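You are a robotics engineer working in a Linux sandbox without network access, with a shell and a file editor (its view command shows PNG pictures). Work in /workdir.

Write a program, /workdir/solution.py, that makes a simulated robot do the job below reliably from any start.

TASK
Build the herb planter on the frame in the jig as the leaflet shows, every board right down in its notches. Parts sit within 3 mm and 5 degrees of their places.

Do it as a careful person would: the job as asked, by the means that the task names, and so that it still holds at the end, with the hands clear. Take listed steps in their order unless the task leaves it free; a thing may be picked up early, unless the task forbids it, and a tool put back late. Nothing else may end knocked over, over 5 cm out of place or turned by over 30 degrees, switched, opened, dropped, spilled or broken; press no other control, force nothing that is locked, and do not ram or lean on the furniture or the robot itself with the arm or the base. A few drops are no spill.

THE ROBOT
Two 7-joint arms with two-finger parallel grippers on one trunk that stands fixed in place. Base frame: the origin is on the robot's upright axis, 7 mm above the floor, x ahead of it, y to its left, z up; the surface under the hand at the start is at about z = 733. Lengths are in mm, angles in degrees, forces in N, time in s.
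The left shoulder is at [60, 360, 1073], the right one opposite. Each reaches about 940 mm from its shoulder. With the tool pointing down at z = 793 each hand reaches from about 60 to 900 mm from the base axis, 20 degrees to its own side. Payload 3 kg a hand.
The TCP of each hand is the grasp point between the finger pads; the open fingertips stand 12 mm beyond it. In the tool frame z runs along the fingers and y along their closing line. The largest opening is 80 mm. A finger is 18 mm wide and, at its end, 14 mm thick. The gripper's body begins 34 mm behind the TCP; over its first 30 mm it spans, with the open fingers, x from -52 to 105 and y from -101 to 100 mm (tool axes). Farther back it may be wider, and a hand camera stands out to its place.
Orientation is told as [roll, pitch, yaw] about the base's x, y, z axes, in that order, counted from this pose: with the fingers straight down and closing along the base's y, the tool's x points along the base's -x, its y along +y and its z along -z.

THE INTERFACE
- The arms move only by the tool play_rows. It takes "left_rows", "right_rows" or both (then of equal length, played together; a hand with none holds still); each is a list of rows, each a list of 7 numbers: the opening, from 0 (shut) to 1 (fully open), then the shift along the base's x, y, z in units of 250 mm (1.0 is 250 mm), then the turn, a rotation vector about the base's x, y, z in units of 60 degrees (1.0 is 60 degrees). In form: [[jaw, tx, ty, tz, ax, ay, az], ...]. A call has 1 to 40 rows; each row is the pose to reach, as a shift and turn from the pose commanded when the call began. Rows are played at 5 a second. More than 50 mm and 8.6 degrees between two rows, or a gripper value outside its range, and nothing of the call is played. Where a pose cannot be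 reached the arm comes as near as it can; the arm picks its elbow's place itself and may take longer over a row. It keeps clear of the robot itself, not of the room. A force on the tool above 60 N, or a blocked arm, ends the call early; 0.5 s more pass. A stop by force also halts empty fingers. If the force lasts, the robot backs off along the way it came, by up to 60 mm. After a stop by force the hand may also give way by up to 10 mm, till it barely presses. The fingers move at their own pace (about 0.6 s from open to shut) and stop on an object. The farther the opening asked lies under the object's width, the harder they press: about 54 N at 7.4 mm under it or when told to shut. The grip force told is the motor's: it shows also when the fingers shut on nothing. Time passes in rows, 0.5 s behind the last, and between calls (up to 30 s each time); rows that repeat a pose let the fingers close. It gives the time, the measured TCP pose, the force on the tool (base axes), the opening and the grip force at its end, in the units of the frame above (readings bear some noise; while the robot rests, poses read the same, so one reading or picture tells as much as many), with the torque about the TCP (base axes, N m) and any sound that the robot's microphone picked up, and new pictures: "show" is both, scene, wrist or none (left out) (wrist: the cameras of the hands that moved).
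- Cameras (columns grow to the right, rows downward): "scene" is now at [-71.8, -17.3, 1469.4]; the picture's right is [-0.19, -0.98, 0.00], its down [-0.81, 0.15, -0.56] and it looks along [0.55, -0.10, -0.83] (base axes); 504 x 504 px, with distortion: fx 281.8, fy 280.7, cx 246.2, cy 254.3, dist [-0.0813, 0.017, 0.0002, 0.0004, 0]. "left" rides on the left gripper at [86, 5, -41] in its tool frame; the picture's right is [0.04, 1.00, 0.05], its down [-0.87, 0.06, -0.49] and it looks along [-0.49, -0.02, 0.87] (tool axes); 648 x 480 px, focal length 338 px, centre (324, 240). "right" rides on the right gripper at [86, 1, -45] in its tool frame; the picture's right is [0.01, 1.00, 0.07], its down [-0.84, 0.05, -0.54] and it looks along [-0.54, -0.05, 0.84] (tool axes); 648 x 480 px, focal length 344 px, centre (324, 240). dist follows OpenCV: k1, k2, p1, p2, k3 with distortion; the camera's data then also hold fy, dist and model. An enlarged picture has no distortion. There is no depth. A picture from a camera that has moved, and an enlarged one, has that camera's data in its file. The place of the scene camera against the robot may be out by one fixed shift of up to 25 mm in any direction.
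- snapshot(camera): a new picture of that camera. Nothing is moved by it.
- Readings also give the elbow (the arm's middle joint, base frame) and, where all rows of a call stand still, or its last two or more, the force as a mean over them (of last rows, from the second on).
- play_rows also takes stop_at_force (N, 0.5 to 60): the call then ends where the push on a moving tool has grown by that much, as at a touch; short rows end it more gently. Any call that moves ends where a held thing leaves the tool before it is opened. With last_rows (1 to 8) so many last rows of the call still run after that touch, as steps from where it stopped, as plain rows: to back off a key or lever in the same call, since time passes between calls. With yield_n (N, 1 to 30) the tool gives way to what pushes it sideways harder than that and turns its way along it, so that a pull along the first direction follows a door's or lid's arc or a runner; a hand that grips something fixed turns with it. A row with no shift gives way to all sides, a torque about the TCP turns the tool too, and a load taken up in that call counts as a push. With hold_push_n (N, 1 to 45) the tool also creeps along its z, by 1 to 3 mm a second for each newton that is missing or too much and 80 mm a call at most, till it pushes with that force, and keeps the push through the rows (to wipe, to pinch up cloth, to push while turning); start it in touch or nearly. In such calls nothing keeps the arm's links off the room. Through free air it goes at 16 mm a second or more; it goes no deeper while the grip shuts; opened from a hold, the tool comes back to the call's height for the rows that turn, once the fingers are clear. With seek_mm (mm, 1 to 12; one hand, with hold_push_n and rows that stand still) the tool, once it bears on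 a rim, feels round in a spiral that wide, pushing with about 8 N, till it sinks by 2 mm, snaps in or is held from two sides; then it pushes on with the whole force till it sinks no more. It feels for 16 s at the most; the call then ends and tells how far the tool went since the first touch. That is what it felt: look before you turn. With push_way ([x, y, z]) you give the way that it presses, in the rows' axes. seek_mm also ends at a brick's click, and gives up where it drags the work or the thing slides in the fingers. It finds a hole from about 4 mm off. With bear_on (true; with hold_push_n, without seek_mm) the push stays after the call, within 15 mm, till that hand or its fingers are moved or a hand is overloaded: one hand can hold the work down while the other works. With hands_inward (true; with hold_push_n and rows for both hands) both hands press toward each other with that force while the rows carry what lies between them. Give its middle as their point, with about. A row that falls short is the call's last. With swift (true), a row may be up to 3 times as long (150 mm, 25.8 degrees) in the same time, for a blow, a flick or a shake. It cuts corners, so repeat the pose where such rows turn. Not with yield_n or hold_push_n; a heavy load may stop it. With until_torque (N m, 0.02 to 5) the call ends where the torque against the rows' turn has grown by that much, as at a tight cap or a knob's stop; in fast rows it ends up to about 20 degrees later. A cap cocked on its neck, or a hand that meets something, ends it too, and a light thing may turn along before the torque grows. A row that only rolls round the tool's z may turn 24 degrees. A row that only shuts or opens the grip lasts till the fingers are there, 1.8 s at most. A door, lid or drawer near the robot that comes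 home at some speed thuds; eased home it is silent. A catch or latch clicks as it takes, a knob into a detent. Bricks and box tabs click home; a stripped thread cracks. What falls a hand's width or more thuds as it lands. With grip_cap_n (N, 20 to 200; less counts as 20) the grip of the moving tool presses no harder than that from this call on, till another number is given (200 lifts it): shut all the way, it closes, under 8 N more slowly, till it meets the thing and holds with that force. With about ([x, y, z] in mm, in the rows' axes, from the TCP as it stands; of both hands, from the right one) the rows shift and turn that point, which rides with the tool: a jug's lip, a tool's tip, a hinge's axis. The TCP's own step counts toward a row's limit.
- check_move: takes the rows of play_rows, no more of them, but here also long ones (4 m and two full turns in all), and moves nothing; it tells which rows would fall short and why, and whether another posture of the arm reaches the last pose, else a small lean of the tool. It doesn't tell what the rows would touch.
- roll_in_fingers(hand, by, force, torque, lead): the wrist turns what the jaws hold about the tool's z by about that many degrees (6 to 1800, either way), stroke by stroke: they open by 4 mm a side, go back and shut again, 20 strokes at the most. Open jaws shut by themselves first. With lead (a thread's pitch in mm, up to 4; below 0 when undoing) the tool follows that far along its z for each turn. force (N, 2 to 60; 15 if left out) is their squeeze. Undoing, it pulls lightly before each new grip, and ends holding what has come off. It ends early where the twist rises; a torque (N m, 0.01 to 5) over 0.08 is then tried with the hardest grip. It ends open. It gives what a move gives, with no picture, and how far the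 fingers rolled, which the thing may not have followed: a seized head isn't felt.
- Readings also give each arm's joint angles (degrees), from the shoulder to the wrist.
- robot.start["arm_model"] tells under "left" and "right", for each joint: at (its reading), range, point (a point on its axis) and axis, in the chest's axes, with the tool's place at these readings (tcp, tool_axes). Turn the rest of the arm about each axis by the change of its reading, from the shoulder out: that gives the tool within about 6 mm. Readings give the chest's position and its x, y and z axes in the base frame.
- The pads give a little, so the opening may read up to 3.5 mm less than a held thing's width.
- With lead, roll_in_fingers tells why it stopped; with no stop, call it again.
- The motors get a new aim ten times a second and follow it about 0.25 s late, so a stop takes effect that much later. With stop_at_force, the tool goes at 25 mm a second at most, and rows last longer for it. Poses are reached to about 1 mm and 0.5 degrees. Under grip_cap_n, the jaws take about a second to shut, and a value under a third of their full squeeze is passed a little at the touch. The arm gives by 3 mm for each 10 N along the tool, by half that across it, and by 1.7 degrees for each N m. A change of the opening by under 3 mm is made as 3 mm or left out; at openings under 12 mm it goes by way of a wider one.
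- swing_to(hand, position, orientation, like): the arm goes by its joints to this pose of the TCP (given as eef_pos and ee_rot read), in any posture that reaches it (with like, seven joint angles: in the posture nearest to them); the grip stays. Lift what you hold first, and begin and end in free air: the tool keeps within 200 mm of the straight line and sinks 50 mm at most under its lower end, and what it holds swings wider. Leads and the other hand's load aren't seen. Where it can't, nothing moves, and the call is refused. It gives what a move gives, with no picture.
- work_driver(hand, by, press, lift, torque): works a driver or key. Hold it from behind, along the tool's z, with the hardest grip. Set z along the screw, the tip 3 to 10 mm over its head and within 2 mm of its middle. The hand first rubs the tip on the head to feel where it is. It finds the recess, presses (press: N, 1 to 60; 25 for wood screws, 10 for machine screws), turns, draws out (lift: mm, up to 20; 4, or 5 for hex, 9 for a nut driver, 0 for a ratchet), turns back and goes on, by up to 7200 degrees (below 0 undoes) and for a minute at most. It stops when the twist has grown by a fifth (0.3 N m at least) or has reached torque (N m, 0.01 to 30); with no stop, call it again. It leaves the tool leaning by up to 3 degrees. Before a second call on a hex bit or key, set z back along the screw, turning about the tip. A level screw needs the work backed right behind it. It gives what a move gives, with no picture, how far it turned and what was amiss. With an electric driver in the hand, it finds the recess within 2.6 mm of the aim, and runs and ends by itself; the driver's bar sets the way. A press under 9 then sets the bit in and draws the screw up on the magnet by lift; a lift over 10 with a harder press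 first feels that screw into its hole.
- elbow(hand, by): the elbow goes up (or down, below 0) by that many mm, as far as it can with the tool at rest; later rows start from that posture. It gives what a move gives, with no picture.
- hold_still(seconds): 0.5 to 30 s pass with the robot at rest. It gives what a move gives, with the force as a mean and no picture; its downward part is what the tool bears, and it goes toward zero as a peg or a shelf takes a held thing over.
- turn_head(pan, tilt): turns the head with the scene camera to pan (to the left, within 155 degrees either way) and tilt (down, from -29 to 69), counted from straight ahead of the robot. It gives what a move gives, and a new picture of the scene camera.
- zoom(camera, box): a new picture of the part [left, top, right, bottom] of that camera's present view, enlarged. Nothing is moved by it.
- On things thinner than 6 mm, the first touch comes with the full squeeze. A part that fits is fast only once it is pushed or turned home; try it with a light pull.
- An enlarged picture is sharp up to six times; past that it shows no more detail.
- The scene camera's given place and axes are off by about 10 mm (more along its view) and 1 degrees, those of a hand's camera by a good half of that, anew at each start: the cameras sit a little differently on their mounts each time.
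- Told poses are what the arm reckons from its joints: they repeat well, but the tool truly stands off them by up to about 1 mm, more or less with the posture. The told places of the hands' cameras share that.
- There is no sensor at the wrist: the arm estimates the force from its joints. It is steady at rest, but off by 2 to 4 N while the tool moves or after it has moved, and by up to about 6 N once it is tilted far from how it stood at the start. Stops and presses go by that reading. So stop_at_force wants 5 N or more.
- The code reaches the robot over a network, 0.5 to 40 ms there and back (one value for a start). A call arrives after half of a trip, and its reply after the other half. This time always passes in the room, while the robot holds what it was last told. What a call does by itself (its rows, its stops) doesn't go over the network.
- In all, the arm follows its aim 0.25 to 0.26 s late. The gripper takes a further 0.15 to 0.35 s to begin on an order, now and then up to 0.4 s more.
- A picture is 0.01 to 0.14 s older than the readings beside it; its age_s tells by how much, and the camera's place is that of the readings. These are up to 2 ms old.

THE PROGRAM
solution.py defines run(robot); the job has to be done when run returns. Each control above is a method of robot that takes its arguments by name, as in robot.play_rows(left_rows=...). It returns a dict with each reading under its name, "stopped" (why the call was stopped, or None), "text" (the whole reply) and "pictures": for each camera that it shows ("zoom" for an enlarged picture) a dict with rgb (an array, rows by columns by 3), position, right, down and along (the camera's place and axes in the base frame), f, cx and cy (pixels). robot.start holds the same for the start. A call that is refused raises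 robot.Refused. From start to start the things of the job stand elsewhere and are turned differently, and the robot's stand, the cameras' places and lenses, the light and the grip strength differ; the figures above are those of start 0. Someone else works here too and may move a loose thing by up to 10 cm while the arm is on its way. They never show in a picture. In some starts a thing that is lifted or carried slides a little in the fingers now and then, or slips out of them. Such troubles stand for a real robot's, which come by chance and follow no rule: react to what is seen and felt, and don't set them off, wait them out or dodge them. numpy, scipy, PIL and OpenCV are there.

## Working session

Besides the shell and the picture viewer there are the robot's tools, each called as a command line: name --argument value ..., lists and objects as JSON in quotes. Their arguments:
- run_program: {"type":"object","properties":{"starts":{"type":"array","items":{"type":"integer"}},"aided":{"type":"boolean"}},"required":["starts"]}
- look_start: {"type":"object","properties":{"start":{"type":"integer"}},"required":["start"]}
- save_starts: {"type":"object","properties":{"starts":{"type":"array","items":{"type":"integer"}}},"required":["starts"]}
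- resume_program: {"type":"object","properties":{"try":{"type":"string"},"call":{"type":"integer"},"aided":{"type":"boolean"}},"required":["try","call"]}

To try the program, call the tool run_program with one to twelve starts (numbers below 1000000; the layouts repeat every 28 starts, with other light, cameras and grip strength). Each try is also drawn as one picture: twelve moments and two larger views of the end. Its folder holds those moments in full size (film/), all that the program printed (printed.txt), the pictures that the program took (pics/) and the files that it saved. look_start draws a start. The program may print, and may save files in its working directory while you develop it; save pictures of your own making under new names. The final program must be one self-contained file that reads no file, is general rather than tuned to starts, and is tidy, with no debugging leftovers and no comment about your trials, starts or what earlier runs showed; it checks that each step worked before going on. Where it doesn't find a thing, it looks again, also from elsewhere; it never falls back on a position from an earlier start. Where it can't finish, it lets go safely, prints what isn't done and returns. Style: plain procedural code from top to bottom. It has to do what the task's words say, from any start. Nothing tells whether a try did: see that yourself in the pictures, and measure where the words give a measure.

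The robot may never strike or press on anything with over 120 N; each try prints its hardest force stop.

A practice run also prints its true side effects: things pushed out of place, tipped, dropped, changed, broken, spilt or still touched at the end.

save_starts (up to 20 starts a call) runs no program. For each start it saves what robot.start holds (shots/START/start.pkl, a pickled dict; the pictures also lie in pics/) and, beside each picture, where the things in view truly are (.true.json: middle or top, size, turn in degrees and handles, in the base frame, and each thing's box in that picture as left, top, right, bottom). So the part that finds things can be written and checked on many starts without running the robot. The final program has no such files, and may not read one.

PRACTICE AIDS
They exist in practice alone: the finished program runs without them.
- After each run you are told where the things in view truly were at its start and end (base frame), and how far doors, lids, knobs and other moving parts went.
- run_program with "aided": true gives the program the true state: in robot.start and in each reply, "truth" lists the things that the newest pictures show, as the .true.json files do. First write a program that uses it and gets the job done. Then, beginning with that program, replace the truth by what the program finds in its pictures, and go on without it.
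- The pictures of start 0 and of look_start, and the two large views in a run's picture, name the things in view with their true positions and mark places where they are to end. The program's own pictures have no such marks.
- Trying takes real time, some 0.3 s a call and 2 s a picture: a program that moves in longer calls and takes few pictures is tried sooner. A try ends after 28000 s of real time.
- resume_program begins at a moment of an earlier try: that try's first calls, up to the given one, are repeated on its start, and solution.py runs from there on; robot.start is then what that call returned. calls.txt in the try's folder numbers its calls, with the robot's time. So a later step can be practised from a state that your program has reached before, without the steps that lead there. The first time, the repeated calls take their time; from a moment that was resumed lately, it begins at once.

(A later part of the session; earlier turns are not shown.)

```bash
cd /workdir && cat src/a_base.py src/b_arms.py src/c_shapes.py
```

```text
"""Builds the herb planter: floor slats, six courses of notched boards, dowelled strips and cap rails.

Lengths are in mm and angles in degrees; a pose is a 4 x 4 matrix in the base frame.
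"""
import contextlib
import functools
import itertools
from types import SimpleNamespace

import cv2
import numpy as np
from scipy import ndimage
from scipy.optimize import least_squares
from scipy.spatial.transform import Rotation

HANDS = ("right", "left")
SIDE = {"right": -1, "left": 1}
OTHER = {"right": "left", "left": "right"}
DOWN = np.diag([-1.0, 1.0, -1.0, 1.0])
KIT = {"slat": 3, "long": 6, "short": 6, "strip": 2, "cap": 2}
NAMES = {"slat": "floor slat", "long": "long board", "short": "short board", "strip": "dowelled strip", "cap": "cap rail"}
PARKED_JOINTS = [-8, -53, 0, 163, 0, 70, -68]
HAND_GAP = 10.0     # between the two hands as they pass a part
AWKWARD = 6.5       # the cost above which a grasp is not relied on

# What is known of the robot and the bench; run() fills it in.
world = SimpleNamespace()


class Setback(Exception):
    """A step did not work; it takes a new look at the bench."""


class GiveUp(Exception):
    """The job cannot be finished."""


# ---------------------------------------------------------------- poses

def shift(x=0.0, y=0.0, z=0.0):
    pose = np.eye(4)
    pose[:3, 3] = x, y, z
    return pose


def turn(x=0.0, y=0.0, z=0.0):
    """A turn by the rotation vector (x, y, z)."""
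    pose = np.eye(4)
    pose[:3, :3] = cv2.Rodrigues(np.radians([float(x), y, z]))[0]
    return pose


def nudge(six):
    return shift(*six[:3]) @ turn(*six[3:6])


def inverse(pose):
    return np.linalg.inv(pose)


def apply(pose, points):
    return np.asarray(points) @ pose[:3, :3].T + pose[:3, 3]


def heading(pose):
    return np.degrees(np.arctan2(pose[1, 0], pose[0, 0]))


def wrap(angle, period=360.0):
    return (angle + period / 2) % period - period / 2


def difference(goal, start):
    """The shift and the rotation vector, in base axes, that lead from start to goal."""
    spin = Rotation.from_matrix(goal[:3, :3] @ start[:3, :3].T).as_rotvec(degrees=True)
    return goal[:3, 3] - start[:3, 3], spin


def apart(goal, start):
    return tuple(np.linalg.norm(v) for v in difference(goal, start))


def at_height(pose, z):
    return shift(z=z - pose[2, 3]) @ pose


# ---------------------------------------------------------------- arms

def shoulder(hand):
    return np.add(world.robot.start["chest position"], world.robot.start["arm_model"][hand]["point"][0])


def tool_pose(hand):
    pose = shift(*world.reply[hand + "_eef_pos"])
    pose[:3, :3] = Rotation.from_euler("xyz", world.reply[hand + "_ee_rot"], degrees=True).as_matrix()
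    return pose @ DOWN


def opening(hand):
    return world.reply[hand + "_gripper_width"]


def posture(hand, pose):
    """With the elbow up: the wrist's distance from the shoulder, its bend, and its twist from mid-range."""
    flange = pose[:3, 3] - 207 * pose[:3, 2] - shoulder(hand)
    forearm = flange @ pose[:3, :3]
    for _ in range(3):
        x, y, z = flange - 88 * pose[:3, :2] @ forearm[:2] / np.hypot(*forearm[:2])
        level, span = np.hypot(x, y), np.linalg.norm((x, y, z))
        slope = np.arctan2(z, level) - np.arccos(min((span ** 2 + 393 ** 2 - 327 ** 2) / (2 * span * 393), 1)) - 0.21
        forearm = (x / level * np.cos(slope), y / level * np.cos(slope), np.sin(slope)) @ pose[:3, :3]
    return span, np.degrees(np.arccos(forearm[2])), wrap(45 * SIDE[hand] - np.degrees(np.arctan2(forearm[1], -forearm[0])))


def in_reach(hand, pose, slack=0.0):
    span, bend, twist = posture(hand, pose)
    own_side = min(SIDE[hand] * pose[1, 3], SIDE[hand] * (pose[1, 3] - 207 * pose[1, 2])) > -240 - slack
    return own_side and 230 - slack < span < 714 + slack / 2 and bend > 20 - slack and abs(twist) < 156 + slack


def at_ease(hand, pose):
    span, bend, twist = posture(hand, pose)
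    return 300 < span < 660 and bend > 25 and abs(twist) < 60


def strain(hand, pose):
    """Near 0 for a comfortable pose, about 1 at the end of the arm's or the wrist's range."""
    span, bend, twist = posture(hand, pose)
    return (span / 708) ** 12 + (24 / bend) ** 4 + (twist / 148) ** 4


def coordinates(hand, pose):
    """A tool pose as its place, its lean from the vertical, and its yaw as the wrist counts it."""
    x, y, z = pose[:3, 2]
    lean = np.array([y, -x, 0]) * np.degrees(np.arctan2(np.hypot(x, y), -z)) / max(np.hypot(x, y), 1e-9)
    yaw = heading(turn(*-lean) @ pose @ DOWN)
    out = pose[:3, 3] - 207 * pose[:3, 2] - shoulder(hand)
    about = np.degrees(np.arctan2(out[1], out[0])) - 45 * SIDE[hand] + posture(hand, pose)[2]
    return np.array([*pose[:3, 3], *apply(turn(z=-yaw), lean)[:2], about + wrap(yaw - about)])


def waypoints(hand, start, goals, step=45.0, angle=8.0):
    """Poses along straight lines through the goals, turning the way that the wrist can follow."""
    poses = []
    for goal in goals:
        if goal is not goals[-1] and max(apart(goal, start)) < 1:
            continue
        first = coordinates(hand, start)
        change = coordinates(hand, goal) - first
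        count = int(max(np.linalg.norm(change[:3]) / step, np.linalg.norm(change[3:]) / angle)) + 1
        while True:
            steps = first + np.outer(np.arange(1, count + 1) / count, change)
            leg = [shift(*v[:3]) @ turn(z=v[5]) @ turn(*v[3:5]) @ DOWN for v in steps]
            cosines = [(np.sum(a[:3, :3] * b[:3, :3]) - 1) / 2 for a, b in zip([start] + leg, leg)]
            if min(cosines) >= np.cos(np.radians(angle * 1.03)):
                break
            count += 1
        poses += leg
        start = goal
    return poses


def can_follow(hand, *goals):
    """Whether the elbow is up, and can stay so while the tool goes through the goals."""
    return (abs(world.reply[hand + "_joint angles"][2]) < 60
            and all(in_reach(hand, pose, 8.0) for pose in waypoints(hand, world.aim[hand], goals)))


def rows_for(hand, poses):
    steps = [difference(pose, world.aim[hand]) for pose in poses]
    return [[float(v) for v in (world.jaw[hand] / 80, *way / 250, *spin / 60)] for way, spin in steps]


def play(hand, poses, **options):
    """Plays the poses as rows; tells whether the tool came to the last one unstopped."""
    size = 40 if options else 16
    for first in range(0, len(poses), size):
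        batch = poses[first:first + size]
        world.reply = world.robot.play_rows(**{hand + "_rows": rows_for(hand, batch)}, **options)
        way, spin = difference(tool_pose(hand), batch[-1])
        if world.reply["stopped"] or (not options and (np.linalg.norm(way) > 10 or np.linalg.norm(spin) > 4)):
            if not world.reply['stopped']: note('SHORT',way,spin,world.reply[hand+'_joint angles'],np.array(posture(hand,batch[-1])),world.reply['text'].split('time:')[0]) #DBG
            world.aim[hand] = tool_pose(hand)
            return False
        share = 0.3 if np.linalg.norm(way) < 1.3 and np.linalg.norm(spin) < 0.8 else 1.0
        if options or batch[0] is batch[-1]:
            share = 0.0     # the tool may be pressing on something, which holds it off its aim
        world.aim[hand] = turn(*share * spin) @ batch[-1]
        world.aim[hand][:3, 3] = batch[-1][:3, 3] + share * way
        if abs(world.reply[hand + '_joint angles'][2]) > 45: note('WOUND',hand,world.reply[hand + '_joint angles'],batch[-1][:3,3],np.array(posture(hand,batch[-1]))) #DBG
        if len(poses) > 7 and not options and abs(world.reply[hand + "_joint angles"][2]) > 15:
            world.reply = world.robot.elbow(hand=hand, by=150)      # long moves let the elbow wander aside
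    return True


def move(hand, *goals, step=45.0, settle=1, **options):
    poses = waypoints(hand, world.aim[hand], goals, step)
    return play(hand, poses + poses[-1:] * settle, **options)


def swing(hand, pose, joints):
    """Takes the tool to the pose in the posture nearest to these joint angles, if the arm can."""
    angles = Rotation.from_matrix((pose @ DOWN)[:3, :3]).as_euler("xyz", degrees=True)
    note('SWING',hand,world.reply[hand + "_joint angles"]) #DBG
    try:
        world.reply = world.robot.swing_to(hand=hand, position=pose[:3, 3].tolist(), orientation=angles.tolist(), like=joints)
        world.aim[hand] = tool_pose(hand)
    except world.robot.Refused:
        note('SWING refused') #DBG
        move(hand, pose)
    note('swung',world.reply[hand + "_joint angles"]) #DBG


def set_jaw(hand, width):
    """Opens or shuts the fingers, easing off any downward press."""
    world.jaw[hand] = float(np.clip(width, 0, 80))
    play(hand, [at_height(world.aim[hand], max(world.aim[hand][2, 3], tool_pose(hand)[2, 3] - 0.5))] * 2)


# ---------------------------------------------------------------- boxes

def boxes_from(*spans):
    """Boxes (x0, x1, y0, y1, z0, z1) as an n x 5 x 3 array of three axes, middle and half sizes."""
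    spans = np.array(spans, float).reshape(-1, 3, 2)
    boxes = np.zeros((len(spans), 5, 3))
    boxes[:, :3] = np.eye(3)
    boxes[:, 3] = spans.mean(axis=2)
    boxes[:, 4] = np.abs(spans[..., 1] - spans[..., 0]) / 2
    return boxes


def placed(boxes, pose):
    moved = boxes.copy()
    moved[:, :4] = boxes[:, :4] @ pose[:3, :3].T
    moved[:, 3] += pose[:3, 3]
    return moved


def corners(boxes, margin=0.0):
    signs = np.array(list(itertools.product((-1, 1), repeat=3)))
    return boxes[:, None, 3] + (signs * (boxes[:, None, 4] + margin)) @ boxes[:, :3]


@functools.cache
def finger_boxes(width):
    steps = ((9, 0, 14, -7, 12), (10, 0, 18, -13, -7), (10, 0, 22, -20, -13), (11, 0, 27, -35, -20))
    return boxes_from(*[(-x, x, side * (width / 2 + inner), side * (width / 2 + outer), z0, z1)
                        for side in (-1, 1) for x, inner, outer, z0, z1 in steps])


@functools.cache
def hand_boxes(width):
    """Fingers, body, plug box, camera and wrist, in the tool frame."""
    body = boxes_from((-20, 20, -101, 101, -60, -35), (-32, 32, -103, 103, -105, -60), (-53, -30, -20, 20, -97, -48),
                      (72, 107, -20, 20, -68, -31), (30, 75, -8, 8, -95, -55), (-50, 50, -88, 88, -150, -105),
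                      (-60, 60, -60, 60, -290, -150))
    return np.concatenate([finger_boxes(width), body])


def gaps(boxes, others, limit=30.0):
    """For each box its distance to the nearest of the others, up to limit; below zero where they overlap."""
    result = np.full(len(boxes), float(limit))
    spans = [np.einsum("nk,nkj->nj", b[:, 4], np.abs(b[:, :3])) for b in (boxes, others)]
    offsets = np.abs(boxes[:, None, 3] - others[None, :, 3])
    mine, theirs = np.nonzero(np.all(offsets < spans[0][:, None] + spans[1][None] + limit, axis=2))
    if len(mine):
        a, b = boxes[mine], others[theirs]
        axes = np.concatenate([a[:, :3], b[:, :3], np.cross(a[:, :3, None], b[:, None, :3]).reshape(-1, 9, 3)], axis=1)
        length = np.linalg.norm(axes, axis=2)
        room = np.abs(axes @ (a[:, 3] - b[:, 3])[..., None])
        for box in (a, b):
            room -= np.abs(axes @ box[:, :3].transpose(0, 2, 1)) @ box[:, 4, :, None]
        room = np.where(length > 0.05, room[..., 0] / np.maximum(length, 0.05), -np.inf)
        np.minimum.at(result, mine, room.max(axis=1))
    return result


def hidden(eye, points, boxes):
    """Which of the points the boxes hide from the eye."""
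    middle = points.mean(axis=0)
    way = (middle - eye) / np.linalg.norm(middle - eye)
    aside = np.linalg.norm(np.cross(boxes[:, 3] - eye, way), axis=1) - np.linalg.norm(boxes[:, 4], axis=1)
    boxes = boxes[aside < np.linalg.norm(points - middle, axis=1).max()].astype(np.float32)
    origin = boxes[:, :3] @ (np.float32(eye) - boxes[:, 3])[..., None]
    rate = 1 / (boxes[:, :3] @ np.float32(points - eye).T + np.float32(1e-9))
    centre, half = -origin * rate, (boxes[:, 4, :, None] - np.float32(0.1)) * np.abs(rate)
    enter, leave = (centre - half).max(axis=1), (centre + half).min(axis=1)
    return np.any((enter < leave) & (enter < 1) & (leave > 0), axis=0)


# ---------------------------------------------------------------- shapes of the kit

THICK, NOTCH, CHAMFER, COURSE = 14.0, 15.2, 1.5, 20.0
END_X, WALL_Y = 95.0, 55.0      # the planter's end and side walls, from its middle


def prism_edges(profile, y0, y1):
    near, far = (np.array([(x, y, z) for x, z in profile], float) for y in (y0, y1))
    return [*zip(near, np.roll(near, 1, axis=0)), *zip(far, np.roll(far, 1, axis=0)), *zip(near, far)]


def block(x0, x1, y0, y1, z0, z1):
    return [(x0, x1, y0, y1, z0, z1)], prism_edges([(x0, z0), (x1, z0), (x1, z1), (x0, z1)], y0, y1)


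def hole(x, z, radius=4.45):
    points = [(x + radius * np.cos(angle), radius * np.sin(angle), z) for angle in np.radians(range(0, 361, 30))]
    return [], list(zip(points, points[1:]))


def rim(length, notch_at, edge, floor):
    cut = np.sign(floor - edge) * CHAMFER
    notch = [(-NOTCH / 2 - CHAMFER, edge), (-NOTCH / 2, edge + cut), (-NOTCH / 2, floor)] if cut else []
    notch += [(-x, z) for x, z in notch[::-1]]
    return [(-length / 2, edge), *((at + x, z) for at in (-notch_at, notch_at) for x, z in notch), (length / 2, edge)]


def notched(length, notch_at, low, low_floor, top_floor, top):
    """A board along x, from its underside, the floors of its lower and upper notches, and its top."""
    inner, outer, faces = notch_at - NOTCH / 2, notch_at + NOTCH / 2, (-THICK / 2, THICK / 2)
    spans = [(-length / 2, length / 2, *faces, low_floor, top_floor), (-inner, inner, *faces, low, top),
             (outer, length / 2, *faces, low, top), (-length / 2, -outer, *faces, low, top)]
    profile = rim(length, notch_at, top, top_floor) + rim(length, notch_at, low, low_floor)[::-1]
    return spans, prism_edges(profile, *faces)


def make_shape(pieces, size, scale):
    """Boxes, edges and measuring points along the edges, from pieces given as (spans, edges)."""
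    edges = np.array([edge for _, lines in pieces for edge in lines]) * scale
    lengths = np.linalg.norm(edges[:, 1] - edges[:, 0], axis=1)
    counts = np.where(lengths < 2, 0, np.ceil(lengths / (3.5 + lengths / 40))).astype(int)
    owner = np.repeat(np.arange(len(edges)), counts)
    along = np.concatenate([(np.arange(count) + 1) / (count + 1) for count in counts])[:, None]
    return SimpleNamespace(boxes=boxes_from(*[np.multiply(span, scale) for spans, _ in pieces for span in spans]),
                           edges=edges, owner=owner, points=edges[owner, 0] * (1 - along) + edges[owner, 1] * along,
                           half=np.array(size) * scale / 2)


def set_scale(scale):
    """Makes the shapes at this size. Parts have their origin in their middle, jig and frame on the bench."""
    strip = [notched(240, END_X, -9.5, 0, 9.5, 9.5)]
    cap = [block(-120, 120, -15, 15, -7.9, 7.9)]
    jig = [block(-134.8, 134.8, -105, 105, 0, 8.5)]
    frame = []
    spans, edges = notched(160, WALL_Y, 8.7, 8.7, 18.6, 28.2)
    for a in (-1, 1):
        strip.append(([(a * 51, a * 59, -4, 4, 9.5, 24.7)], []))
        cap += [hole(a * 55, -7.9), hole(a * 55, 7.9)]
        jig += [block(a * 103, a * 120, -30, 30, 8.5, 20.1), ([(a * 121, a * 132, -5, 5, 8.5, 13)], [])]
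        frame += [([(y0 + a * END_X, y1 + a * END_X, x0, x1, z0, z1) for x0, x1, y0, y1, z0, z1 in spans],
                   np.array(edges)[..., [1, 0, 2]] + [a * END_X, 0, 0]), block(-88, 88, a * 25.1, a * 40.9, 8.7, 20.5)]
        for b in (-1, 1):
            jig.append(block(a * 80.2, a * 109.8, b * 81, b * 98, 8.5, 20.1))
            frame += [block(a * x0, a * x1, b * 25.1, b * 40.9, 20.5, 26.5) for x0, x1 in ((21.2, 38.8), (81.2, 88))]
    kinds = {"slat": ([block(-46, 46, -19.9, 19.9, -7.8, 7.8)], (92, 40, 16)),
             "long": ([notched(240, END_X, -19.6, -9.9, 9.9, 19.6)], (240, THICK, 39.4)),
             "short": ([notched(160, WALL_Y, -19.6, -9.9, 9.9, 19.6)], (160, THICK, 39.4)),
             "strip": (strip, (240, THICK, 19.4)), "cap": (cap, (240, 30, 16)),
             "jig": (jig, (270, 210, 0)), "frame": (frame, (204, 160, 0))}
    world.scale = scale
    world.shapes.update({kind: make_shape(pieces, size, scale) for kind, (pieces, size) in kinds.items()})


def thing(kind, pose):
    return SimpleNamespace(kind=kind, pose=pose, score=0.0, evidence=0.0)


def of_kind(kind, items):
    return [item for item in items if item.kind == kind]


def without(part, items):
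    return [item for item in items if item is not part]


def half(item):
    return world.shapes[item.kind].half


def solid(*items):
    return np.concatenate([np.zeros((0, 5, 3)), *(placed(world.shapes[i.kind].boxes, i.pose) for i in items)])


def scenery(*items):
    """The fixed things, what is built, and these items."""
    return solid(*world.fixed, *world.built, *items)


def obstacles(*items):
    return np.concatenate([boxes_from((0, 1500, -1500, 1500, world.bench - 100, world.bench)), scenery(*items)])


def joined(items, origin):
    """One shape made of the items, in the frame of origin."""
    items = [thing(item.kind, inverse(origin) @ item.pose) for item in items]
    shape = make_shape([([], apply(item.pose, world.shapes[item.kind].edges)) for item in items], (0, 0, 0), 1.0)
    shape.boxes = solid(*items)
    return shape


def up_axis(item):
    return 1 if abs(item.pose[2, 1]) > abs(item.pose[2, 2]) else 2


def level_pose(item):
    """The item's pose, rolled about its length until z points up."""
    return max((item.pose @ turn(x=roll) for roll in (0, 90, 180, 270)), key=lambda pose: pose[2, 2])


def symmetries(kind):
    turns = [np.eye(4), turn(z=180)]
    return turns if kind == "strip" else turns + [turn(x=180), turn(y=180)]


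def right_way_up(item):
    return up_axis(item) == 2 and (item.kind != "strip" or item.pose[2, 2] > 0)


def on_bench(kind, x, y, yaw, roll=0.0):
    item = thing(kind, shift(x, y) @ turn(z=yaw) @ turn(x=roll))
    item.pose[2, 3] = world.bench + half(item)[up_axis(item)]
    return item



def laid_flat(part):
    """The part as it would lie on the bench below it."""
    level = level_pose(part)
    foot = shift(*level[:2, 3], world.bench + half(part)[up_axis(part)]) @ turn(z=heading(level))
    return thing(part.kind, foot @ inverse(level) @ part.pose)


def lies_flat(part):
    return np.abs(corners(solid(part)) - corners(solid(laid_flat(part)))).max() < 2.5
```

```bash
cd /workdir && cat src/d_camera.py src/e_fit.py src/g_survey.py
```

```text
# ---------------------------------------------------------------- hand cameras

def told_camera(picture):
    told = np.eye(4)
    told[:3] = np.column_stack([picture[key] for key in ("right", "down", "along", "position")])
    return told


def make_view(hand, picture):
    """A hand camera's picture with all that is needed to measure in it."""
    told, rgb = told_camera(picture), np.asarray(picture["rgb"], np.uint8)
    return SimpleNamespace(hand=hand, rgb=rgb, smooth=cv2.GaussianBlur(np.float32(rgb), (0, 0), 0.8), told=told,
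                           focal=picture["f"], centre=np.array([picture["cx"], picture["cy"]]) - 0.5,
                           tool=told @ inverse(world.bracket[hand]), jaw=opening(hand))


def snap(hand):
    return make_view(hand, world.robot.snapshot(camera=hand)["pictures"][hand])


def camera(view):
    return view.told @ world.mount[view.hand]


def project(view, points):
    """Pixels and depths of base-frame points."""
    local = apply(inverse(camera(view)), points)
    return local[..., :2] / np.maximum(local[..., 2:], 1.0) * view.focal + view.centre, local[..., 2]


def rays(view, pixels):
    """Unit rays through the pixels, in the camera's axes."""
    local = np.column_stack([(pixels - view.centre) / view.focal, np.ones(len(pixels))])
    return local / np.linalg.norm(local, axis=1, keepdims=True)


def sample(image, pixels, outside=0.0):
    pixels = np.clip(pixels, -9999, 9999).astype(np.float32)
    flat = pixels.ndim == 2
    values = cv2.remap(image, pixels[None] if flat else pixels, None, cv2.INTER_LINEAR, borderValue=(outside,) * 4)
    return values[0] if flat else values


def silhouette(view, boxes, margin=0.0):
    mask = np.zeros(view.rgb.shape[:2], np.uint8)
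    pixels, depth = project(view, corners(boxes, margin))
    for outline in pixels[depth.min(axis=1) > 5]:
        cv2.fillConvexPoly(mask, cv2.convexHull(np.clip(outline, -9999, 9999).round().astype(np.int32)), 1)
    return mask > 0


def finger_mask(view):
    return silhouette(view, placed(finger_boxes(view.jaw), view.tool), world.mount_doubt)


def redness(view):
    """Above zero on wood, about zero on white and grey, below zero on the green bench."""
    return np.log((view.smooth[..., 0] + 4) / (view.smooth[..., 1] + 4)) - world.grey[view.hand]


def woodness(view):
    """The redness, with overexposed places counted as wood."""
    return np.where(view.smooth[..., 0] > 248, np.float32(0.15), redness(view))


def balance_colours(views):
    """Allows for each camera's colour cast, going by the bench, which is the least red thing in sight."""
    for hand in HANDS:
        world.grey[hand] += np.median([np.percentile(redness(view), 25) for view in views if view.hand == hand]) + 0.15


def match_views(views):
    """Matches of features between the views, as view numbers and rays, each n x 2."""
    finder = cv2.SIFT_create(1500, contrastThreshold=0.008)
    found = []
    for view in views:
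        grey = cv2.cvtColor(view.rgb, cv2.COLOR_RGB2GRAY)
        keys, codes = finder.detectAndCompute(grey, np.uint8(~finger_mask(view)))
        found.append((rays(view, np.array([key.pt for key in keys]).reshape(-1, 2) - 0.25), codes))
    numbers, pairs = [], []
    for a, b in itertools.combinations(range(len(views)), 2):
        if apart(views[a].told, views[b].told)[0] < 380 and min(len(found[a][0]), len(found[b][0])) > 2:
            for best, second in cv2.BFMatcher().knnMatch(found[a][1], found[b][1], k=2):
                if best.distance < 0.75 * second.distance:
                    numbers.append((a, b))
                    pairs.append((found[a][0][best.queryIdx], found[b][0][best.trainIdx]))
    return np.array(numbers), np.array(pairs)


def triangulate(views, numbers, pairs):
    """Where matched rays meet, and by how many pixels they miss each other."""
    cameras = np.array([camera(view) for view in views])[numbers]
    ways = np.einsum("nkij,nkj->nki", cameras[:, :, :3, :3], pairs)
    base = cameras[:, 1, :3, 3] - cameras[:, 0, :3, 3]
    normal = np.cross(ways[:, 0], ways[:, 1])
    reach = np.sum(np.cross(base, ways[:, 1]) * normal, axis=1) / np.sum(normal ** 2, axis=1)
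    lever = np.linalg.norm(np.cross(base[:, None], ways), axis=(1, 2))
    miss = np.sum(base * normal, axis=1) / lever * views[0].focal
    return cameras[:, 0, :3, 3] + reach[:, None] * ways[:, 0], miss


def mount_by_fingers(views):
    """This camera's shift on its bracket, told by the fingertips' dark pads and white backs; None if they don't show."""
    view, mount = views[0], world.mount[views[0].hand]
    light = np.log(np.median([v.smooth[..., 1] for v in views], axis=0) + 4)
    light -= np.median(light)

    def shown(outward, forward):
        points = [(8, side * (view.jaw / 2 + y), z) for side in (-1, 1) for y in outward for z in forward]
        local = apply(inverse(world.bracket[view.hand] @ mount), points) - trials[:, None]
        return np.clip(sample(light, local[..., :2] / local[..., 2:] * view.focal + view.centre), -0.6, 0.3).mean(axis=1)

    for span in (9, 1.5):
        trials = np.array(list(itertools.product(np.linspace(-span, span, 25), repeat=3)))
        pad, finger, beyond = (3, 6, 8.5, 9.4), (9.9, 9, 7, 4), (10.8, 12, 14)
        match = shown((10.3, 11, 12), finger) - 2 * shown(pad, finger) + shown(pad, beyond)
        mount = mount @ shift(*trials[match > match.max() - 0.02].mean(axis=0))
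    note('fingers',view.hand,mount[:3,3],mount[:3,3]-world.mount[view.hand][:3,3],match.max()) #DBG
    return mount[:3, 3] if match.max() > 0.95 else None


def calibrate(views):
    """Finds how the cameras really sit on the hands, and the bench's height."""
    numbers, pairs = match_views(views)
    mounts, free = np.zeros((2, 6)), np.ones((2, 6), bool)

    def misses(values, use):
        mounts[free] = values
        world.mount = {hand: nudge(six) for hand, six in zip(HANDS, mounts)}
        return np.append(triangulate(views, numbers[use], pairs[use])[1], mounts * [0.1, 0.1, 0.1, 1, 1, 1])

    def solve(*limits):
        for limit in limits:
            use = np.abs(triangulate(views, numbers, pairs)[1]) < limit
            misses(least_squares(misses, mounts[free], loss="cauchy", f_scale=limit / 4, args=(use,)).x, use)

    solve(30, 10, 4, 2)
    for n, hand in enumerate(HANDS):
        if (place := mount_by_fingers([view for view in views if view.hand == hand])) is not None:
            mounts[n, :3], free[n, :3] = place, False
    solve(4, 2)
    world.mount_doubt = 2.0
    points, miss = triangulate(views, numbers, pairs)
    heights = []
    for v, view in enumerate(views):
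        if len(own := points[(numbers[:, 0] == v) & (np.abs(miss) < 1.5)]):
            heights += list(own[sample(woodness(view), project(view, own)[0]) < -0.05, 2])
    counts, levels = np.histogram(heights, np.arange(600, 900, 0.5))
    world.bench = levels[np.argmax(ndimage.gaussian_filter1d(np.float64(counts), 2))] + 0.25

# ---------------------------------------------------------------- fitting shapes to edges in the pictures

def visible_edges(view, item, blockers):
    """The item's measuring points that show clearly in the view: places, pixels and edge normals."""
    shape = world.shapes[item.kind]
    points = apply(item.pose, shape.points)
    pixels, depth = project(view, points)
    use = np.flatnonzero((depth > 15) & np.all((pixels > 6) & (pixels < np.array(view.rgb.shape[1::-1]) - 7), axis=1))
    if len(use) and item.kind != "fingertips":
        fingers = placed(finger_boxes(view.jaw), view.tool)
        fingers[:, 4] += 1.5
        use = use[~hidden(camera(view)[:3, 3], points[use], np.concatenate([solid(item), blockers, fingers]))]
    points, pixels, owner = points[use], pixels[use], shape.owner[use]
    ways = (shape.edges[owner, 1] - shape.edges[owner, 0]) @ item.pose[:3, :3].T
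    ways = project(view, points + ways / np.linalg.norm(ways, axis=1, keepdims=True))[0] - pixels
    sizes = np.linalg.norm(ways, axis=1, keepdims=True) + 1e-9
    normals = ways[:, ::-1] * [1, -1] / sizes

    # Edges that run close beside each other blur into one.
    shown = np.unique(owner)
    ends = project(view, apply(item.pose, shape.edges[shown]))[0]
    lines, offsets = ends[:, 1] - ends[:, 0], pixels[:, None] - ends[None, :, 0]
    along = np.clip(np.sum(offsets * lines, axis=2) / (np.sum(lines ** 2, axis=1) + 1e-9), 0, 1)
    near = np.linalg.norm(offsets - along[..., None] * lines, axis=2) < 3.0
    parallel = np.abs(normals @ lines.T) < 0.35 * np.linalg.norm(lines, axis=1)
    clear = ~np.any(near & parallel & (owner[:, None] != shown), axis=1) & (sizes[:, 0] * depth[use] > 0.25 * view.focal)
    return points[clear], pixels[clear], normals[clear]


def edge_strength(view, pixels, normals, reach):
    """How strongly the colour changes along each normal, at every half pixel within reach."""
    grid = pixels[:, None] + np.arange(-reach - 0.5, reach + 0.6, 0.5)[:, None] * normals[:, None]
    beside = normals[:, None, ::-1] * [1, -1]
    profile = sum(cv2.remap(view.smooth, np.float32(grid + side * beside), None, cv2.INTER_LINEAR,
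                            borderMode=cv2.BORDER_REPLICATE) for side in (-1.5, 0, 1.5)) / 3
    return np.linalg.norm(profile[:, 2:] - profile[:, :-2], axis=2) / (2.0 + 0.03 * profile[:, 1:-1].mean(axis=2))


def find_edges(view, pixels, normals, reach):
    """How many pixels along each normal the picture has an edge, and how sure (0 to 1) that edge is."""
    steps = np.arange(-reach, reach + 0.1, 0.5)
    strength = edge_strength(view, pixels, normals, reach + 0.5)
    before, peak, after = strength[:, :-2], strength[:, 1:-1], strength[:, 2:]
    strength = peak * ((peak >= before) & (peak > after))
    best = np.arange(len(pixels)), np.argmax(np.tanh(strength / 3) * np.exp(-(steps / reach) ** 2), axis=1)
    fine = 0.25 * (before[best] - after[best]) / np.minimum(before[best] + after[best] - 2 * peak[best], -1e-6)
    return steps[best[1]] + np.clip(fine, -0.25, 0.25), np.clip(strength[best] - 0.5, 0, 1)


def pulls(view, points, pixels, normals):
    """How many pixels each point moves along its normal, per mm along the base's axes."""
    depth = project(view, points)[1][:, None]
    pull = np.column_stack([normals * view.focal, -np.sum(normals * (pixels - view.centre), axis=1)]) / depth
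    return pull @ camera(view)[:3, :3].T


def edge_terms(view, item, blockers, reach):
    """Points, their pulls, their distances to the picture's edges, and weights; or None."""
    points, pixels, normals = visible_edges(view, item, blockers)
    if len(points) < 4:
        return None
    misses, sure = find_edges(view, pixels, normals, reach)
    return points, pulls(view, points, pixels, normals), misses, sure / (1 + (misses / (0.3 * reach)) ** 2)


def pose_rates(pose, points, pull):
    """Pixel motion per mm and per degree of a nudge in the pose's own axes."""
    return np.hstack([pull @ pose[:3, :3], np.radians(np.cross(points - pose[:3, 3], pull)) @ pose[:3, :3]])


def search(item, views, blockers, span):
    """Moves the item, within the span along and about its own axes, to where most of its edges show."""
    trials = np.array(list(itertools.product(*(np.linspace(-s, s, 15) if s else [0] for s in span))), np.float32)
    votes = -1e-3 * np.linalg.norm(trials, axis=1)
    for view in views:
        points, pixels, normals = visible_edges(view, item, blockers)
        if len(points) >= 4:
            offsets = 2 * np.float32(pose_rates(item.pose, points, pulls(view, points, pixels, normals))) @ trials.T
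            reach = int(offsets.max() / 2) + 1
            strength = np.tanh(edge_strength(view, pixels, normals, reach) / 3)
            strength = ndimage.maximum_filter1d(strength, int(np.median(offsets.max(axis=1)) / 14) | 1)
            votes += np.take_along_axis(strength, (offsets + 2 * reach + 0.5).astype(int), axis=1).sum(axis=0)
    item.pose = item.pose @ nudge(trials[np.argmax(votes)])
    return item


def fit(item, views, blockers, doubt, reaches=(4, 3, 3)):
    """Moves the item onto its edges in the views; doubt is how far its pose may be off, in its own axes."""
    prior = item.pose
    stiffness = np.diag(1 / np.square(doubt))
    for reach in reaches:
        normal, drive = stiffness.copy(), stiffness @ np.concatenate(difference(inverse(item.pose) @ prior, np.eye(4)))
        matched, total = 0.0, 10.0
        for terms in filter(None, (edge_terms(view, item, blockers, reach) for view in views)):
            points, pull, misses, weights = terms
            rates = pose_rates(item.pose, points, pull)
            normal += (rates.T * weights) @ rates
            drive += (rates.T * weights) @ misses
            matched, total = matched + weights.sum(), total + len(weights)
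        item.pose = item.pose @ nudge(np.linalg.solve(normal, drive))
        item.score, item.evidence = matched / total, matched - 0.45 * total
    return item


def fingertips(view):
    """The edges of the tips and the borders of their pads."""
    marks = np.add([[(9, 2, 9.55), (9, 12, 9.55)], [(8, 9.85, -4), (8, 9.85, 8)]], (0, view.jaw / 2, 0))
    world.shapes["fingertips"] = make_shape([([], marks * (1, side, 1)) for side in (-1, 1)], (0, 0, 0), 1.0)
    return thing("fingertips", view.tool)


def adjust(views, found, known=()):
    """Fits the views and the things found all together; with nothing known, also the mounts, kit size and bench height."""
    items = [*found, *known]
    first_item, first_view = 14, 14 + 3 * len(items)
    doubt = np.array([1e-6 if known else 5.0] * first_item + [5.0] * 3 * len(found) + [1e-6] * 3 * len(known)
                     + [0.3, 0.3, 0.3, 0.05, 0.05, 0.05] * len(views))
    total = np.zeros(len(doubt))
    for reach in (5, 3, 3, 2):
        normal, drive = np.diag(1 / doubt ** 2), -total / doubt ** 2

        def add(columns, rates, misses, weights):
            normal[np.ix_(columns, columns)] += (rates.T * weights) @ rates
            drive[columns] += (rates.T * weights) @ misses

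        others = [solid(*(other for other in items if other is not item)) for item in items]
        for v, view in enumerate(views):
            mount = 6 * HANDS.index(view.hand) + np.arange(6)
            if terms := edge_terms(view, fingertips(view), solid(), reach + 1):
                add(mount, -pose_rates(camera(view), *terms[:2]), *terms[2:])
            for i, item in enumerate(items):
                if terms := edge_terms(view, item, others[i], reach):
                    points, pull = terms[:2]
                    foot = shift(*item.pose[:2, 3], world.bench)
                    moved = -pose_rates(camera(view), points, pull)
                    rates = np.column_stack([moved, np.sum(pull * (points - foot[:3, 3]), axis=1), pull[:, 2],
                                             pose_rates(foot, points, pull)[:, [0, 1, 5]], moved])
                    add(np.r_[mount, 12, 13, first_item + 3 * i + np.arange(3), first_view + 6 * v + np.arange(6)],
                        rates, *terms[2:])
        step = np.linalg.solve(normal, drive)
        total += step
        for hand, six in zip(HANDS, step[:12].reshape(2, 6)):
            world.mount[hand] = world.mount[hand] @ nudge(six)
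        set_scale(world.scale * (1 + step[12]))
        world.bench += step[13]
        for item, (x, y, yaw) in zip(found, step[first_item:first_view].reshape(-1, 3)):
            place = *(item.pose[:2, 3] + (x, y)), world.bench + half(item)[up_axis(item)]
            item.pose = turn(z=yaw) @ item.pose
            item.pose[:3, 3] = place
        for view, six in zip(views, step[first_view:].reshape(-1, 6)):
            view.told, view.tool = view.told @ nudge(six), view.told @ nudge(six) @ inverse(view.told) @ view.tool


# ---------------------------------------------------------------- surveying the bench

def park(hand):
    """Takes the hand up and back to its own side, out of the other one's way, and sorts out the arm's posture."""
    home = shift(450 if world.held[hand] else 330, 400 * SIDE[hand], 1070) @ turn(z=-60 * SIDE[hand]) @ DOWN
    above = at_height(world.aim[hand], max(world.aim[hand][2, 3], 1020))
    if apart(home, world.aim[hand])[0] > 10:
        move(hand, *[above, home] if can_follow(hand, above, home) else [above])
        if np.abs(np.subtract(world.reply[hand + "_joint angles"], PARKED_JOINTS)).max() > 50:
            swing(hand, home, PARKED_JOINTS)


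def look_from(hand, x, y, turned):
    """A view with the camera high over (x, y), or as near to that as the arm reaches."""
    goal = shift(x, y, 1110) @ turned @ DOWN @ shift(*-world.bracket[hand][:3, 3])
    while posture(hand, goal)[0] > 690:
        goal = shift(*0.015 * (shoulder(hand) - goal[:3, 3])[:2]) @ goal
    move(hand, goal)
    return snap(hand)


def sweep(stations):
    """Views of the bench at these y: out along its near half, back along its far half."""
    views = []
    for hand in HANDS:
        park(hand)
    for hand, side in SIDE.items():
        ys = sorted((y for y in stations if y * side > 0), key=abs)
        near = [(470, y, turn(x=side * (10 if n % 2 else -10)) @ turn(y=25)) for n, y in enumerate(ys)]
        across = [(610, y, turn(z=-90 * side)) for y in ys]
        far = [(820, y, turn(z=-side * min(180, 218 - abs(y) / 11)) @ turn(y=28)) for y in reversed(ys)]
        world.jaw[hand] = 62.0
        views += [look_from(hand, *place) for place in near + across[-1:] + far + across[:-1][:1]]
        park(hand)
    return views


def stations_near_jig(offset=0):
    return [y for y in range(offset - 910, 911, 140) if abs(y - world.jig.pose[1, 3]) < 600 and abs(y) < 800]


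def missing_kinds():
    return [kind for kind, count in KIT.items() if len(of_kind(kind, world.built + world.loose)) < count]


def take_on(guesses, views, least):
    """Adds to the loose parts those guesses that are missing, have room, and show at least so clearly."""
    for guess in sorted(guesses, key=lambda guess: -guess.evidence):
        if guess.kind in missing_kinds():
            fit(guess, best_views(views, guess.pose, 7), scenery(*world.loose), [3] * 6, reaches=(5, 3, 3))
            if lies_flat(guess):
                guess.pose = laid_flat(guess).pose
            if guess.score > least * world.clear_score and gaps(solid(guess), obstacles(*world.loose)).min() > -3.5:
                world.loose.append(guess)
                if not lies_flat(guess) or least<.7: note('FALLEN',guess.kind,guess.pose[:3,3],guess.pose[2,:3],guess.score,guess.evidence) #DBG


def find_missing(views):
    """Looks for the parts that are still missing, however they may lie."""
    count = -1
    while missing_kinds() and len(world.loose) > count:
        count, known = len(world.loose), world.fixed + world.built + world.loose
        lines = itertools.islice(stray_lines(views, known), 12)
        fallen = [part_along(line, kind, views, solid(*known)) for line in lines for kind in missing_kinds()]
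        take_on(find_parts(views, known) + [guess for guess in fallen if guess.evidence > 40], views, 0.65)


def displaced(part, views):
    """Whether the views show that this built part is no longer in its place."""
    others = solid(*world.fixed, *without(part, world.built), *world.loose)
    seen = fit(thing(part.kind, part.pose), best_views(views, part.pose, 8), others, [1] * 6, reaches=(5, 3, 3))
    note('built',part.kind,apart(seen.pose,part.pose),seen.score,seen.evidence) #DBG
    gone = seen.score < 0.35 and seen.evidence < -25
    return gone or (seen.evidence > 30 and np.any(np.greater(apart(seen.pose, part.pose), (2.3, 3.5))))


def take_stock(views, guesses):
    """Notes the loose parts, which of the built ones are still in place, and where the bench is bare."""
    world.loose = []
    take_on(guesses, views, 0.8)
    find_missing(views)
    sound = len(list(itertools.takewhile(lambda part: not displaced(part, views), world.built)))
    world.built, unsettled = world.built[:sound], world.built[sound:]
    if unsettled:
        take_on(unsettled, views, 0.6)
        find_missing(views)
    wood = wood_near_jig(views)
    for part in world.loose:
        erase(wood, part)
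    world.bare = cv2.distanceTransform(cv2.medianBlur(np.uint8(wood < -0.3), 9), cv2.DIST_L2, 5) * CELL
    note('loose',[len(of_kind(k,world.loose)) for k in KIT],np.sort([p.score for p in world.loose])[:3],world.clear_score,len(world.built)) #DBG


def first_survey():
    """Calibrates the cameras and finds the bench, the jig, the leaflet and the parts."""
    middle = range(-350, 351, 140)
    views = sweep(middle)
    for further in ([], [-490, -280, -140, 140, 280]):
        views += sweep(further)
        balance_colours(views)
        calibrate(views)
        if found := find_jig(views, wood_map(views)):
            break
    else:
        raise GiveUp("the jig was not found")
    world.jig, world.frame = found
    views += sweep(set(stations_near_jig()) - set(middle))
    world.fixed = found + (find_leaflet(views) or find_leaflet(sweep(stations_near_jig(50))))
    parts = find_parts(views, world.fixed)
    adjust(views, found + parts)
    if not parts:
        raise GiveUp("no parts were found")
    world.clear_score = np.median([ranked([part], views, scenery(*without(part, parts)))[0].score for part in parts])
    take_stock(views, parts)


def survey_again(attempt):
    """Looks over the bench again, from other places at each attempt."""
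    views = sweep(stations_near_jig(50 * (attempt + 1) % 140))
    parts = find_parts(views, world.fixed + world.built)
    adjust(views, parts, [world.jig, world.frame, *world.built])
    take_stock(views, parts)
    world.just_surveyed = True


def surprising(view, part):
    """Whether the view shows, around the part, wood where none is known or bare bench where a part should be."""
    rows, columns = np.mgrid[3:view.rgb.shape[0]:6, 3:view.rgb.shape[1]:6]
    eye = camera(view)[:3, 3]
    ways = rays(view, np.column_stack([columns.ravel(), rows.ravel()])) @ camera(view)[:3, :3].T
    points = eye + ways * (world.bench - eye[2]) / np.minimum(ways[:, 2:], -0.05)
    grown, shrunk = solid(*world.fixed, *world.built, *world.loose), solid(*world.loose)
    grown[:, 4] += 2.5
    shrunk[:, 4] -= 1.5
    wood = woodness(view)[rows, columns].ravel()
    wrong = (wood > 0.12) & ~hidden(eye, points, grown) | (wood < -0.03) & hidden(eye, points, shrunk)
    wrong &= np.all(np.abs(apply(inverse(world.jig.pose), points)[:, :2]) < (600, 380), axis=1)
    wrong &= np.all(np.abs(apply(inverse(level_pose(part)), points)[:, :2]) < (half(part)[0] + 40, 110), axis=1)
    return ndimage.binary_opening(wrong.reshape(rows.shape) & ~finger_mask(view)[rows, columns], np.ones((4, 4))).sum() > 40
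```

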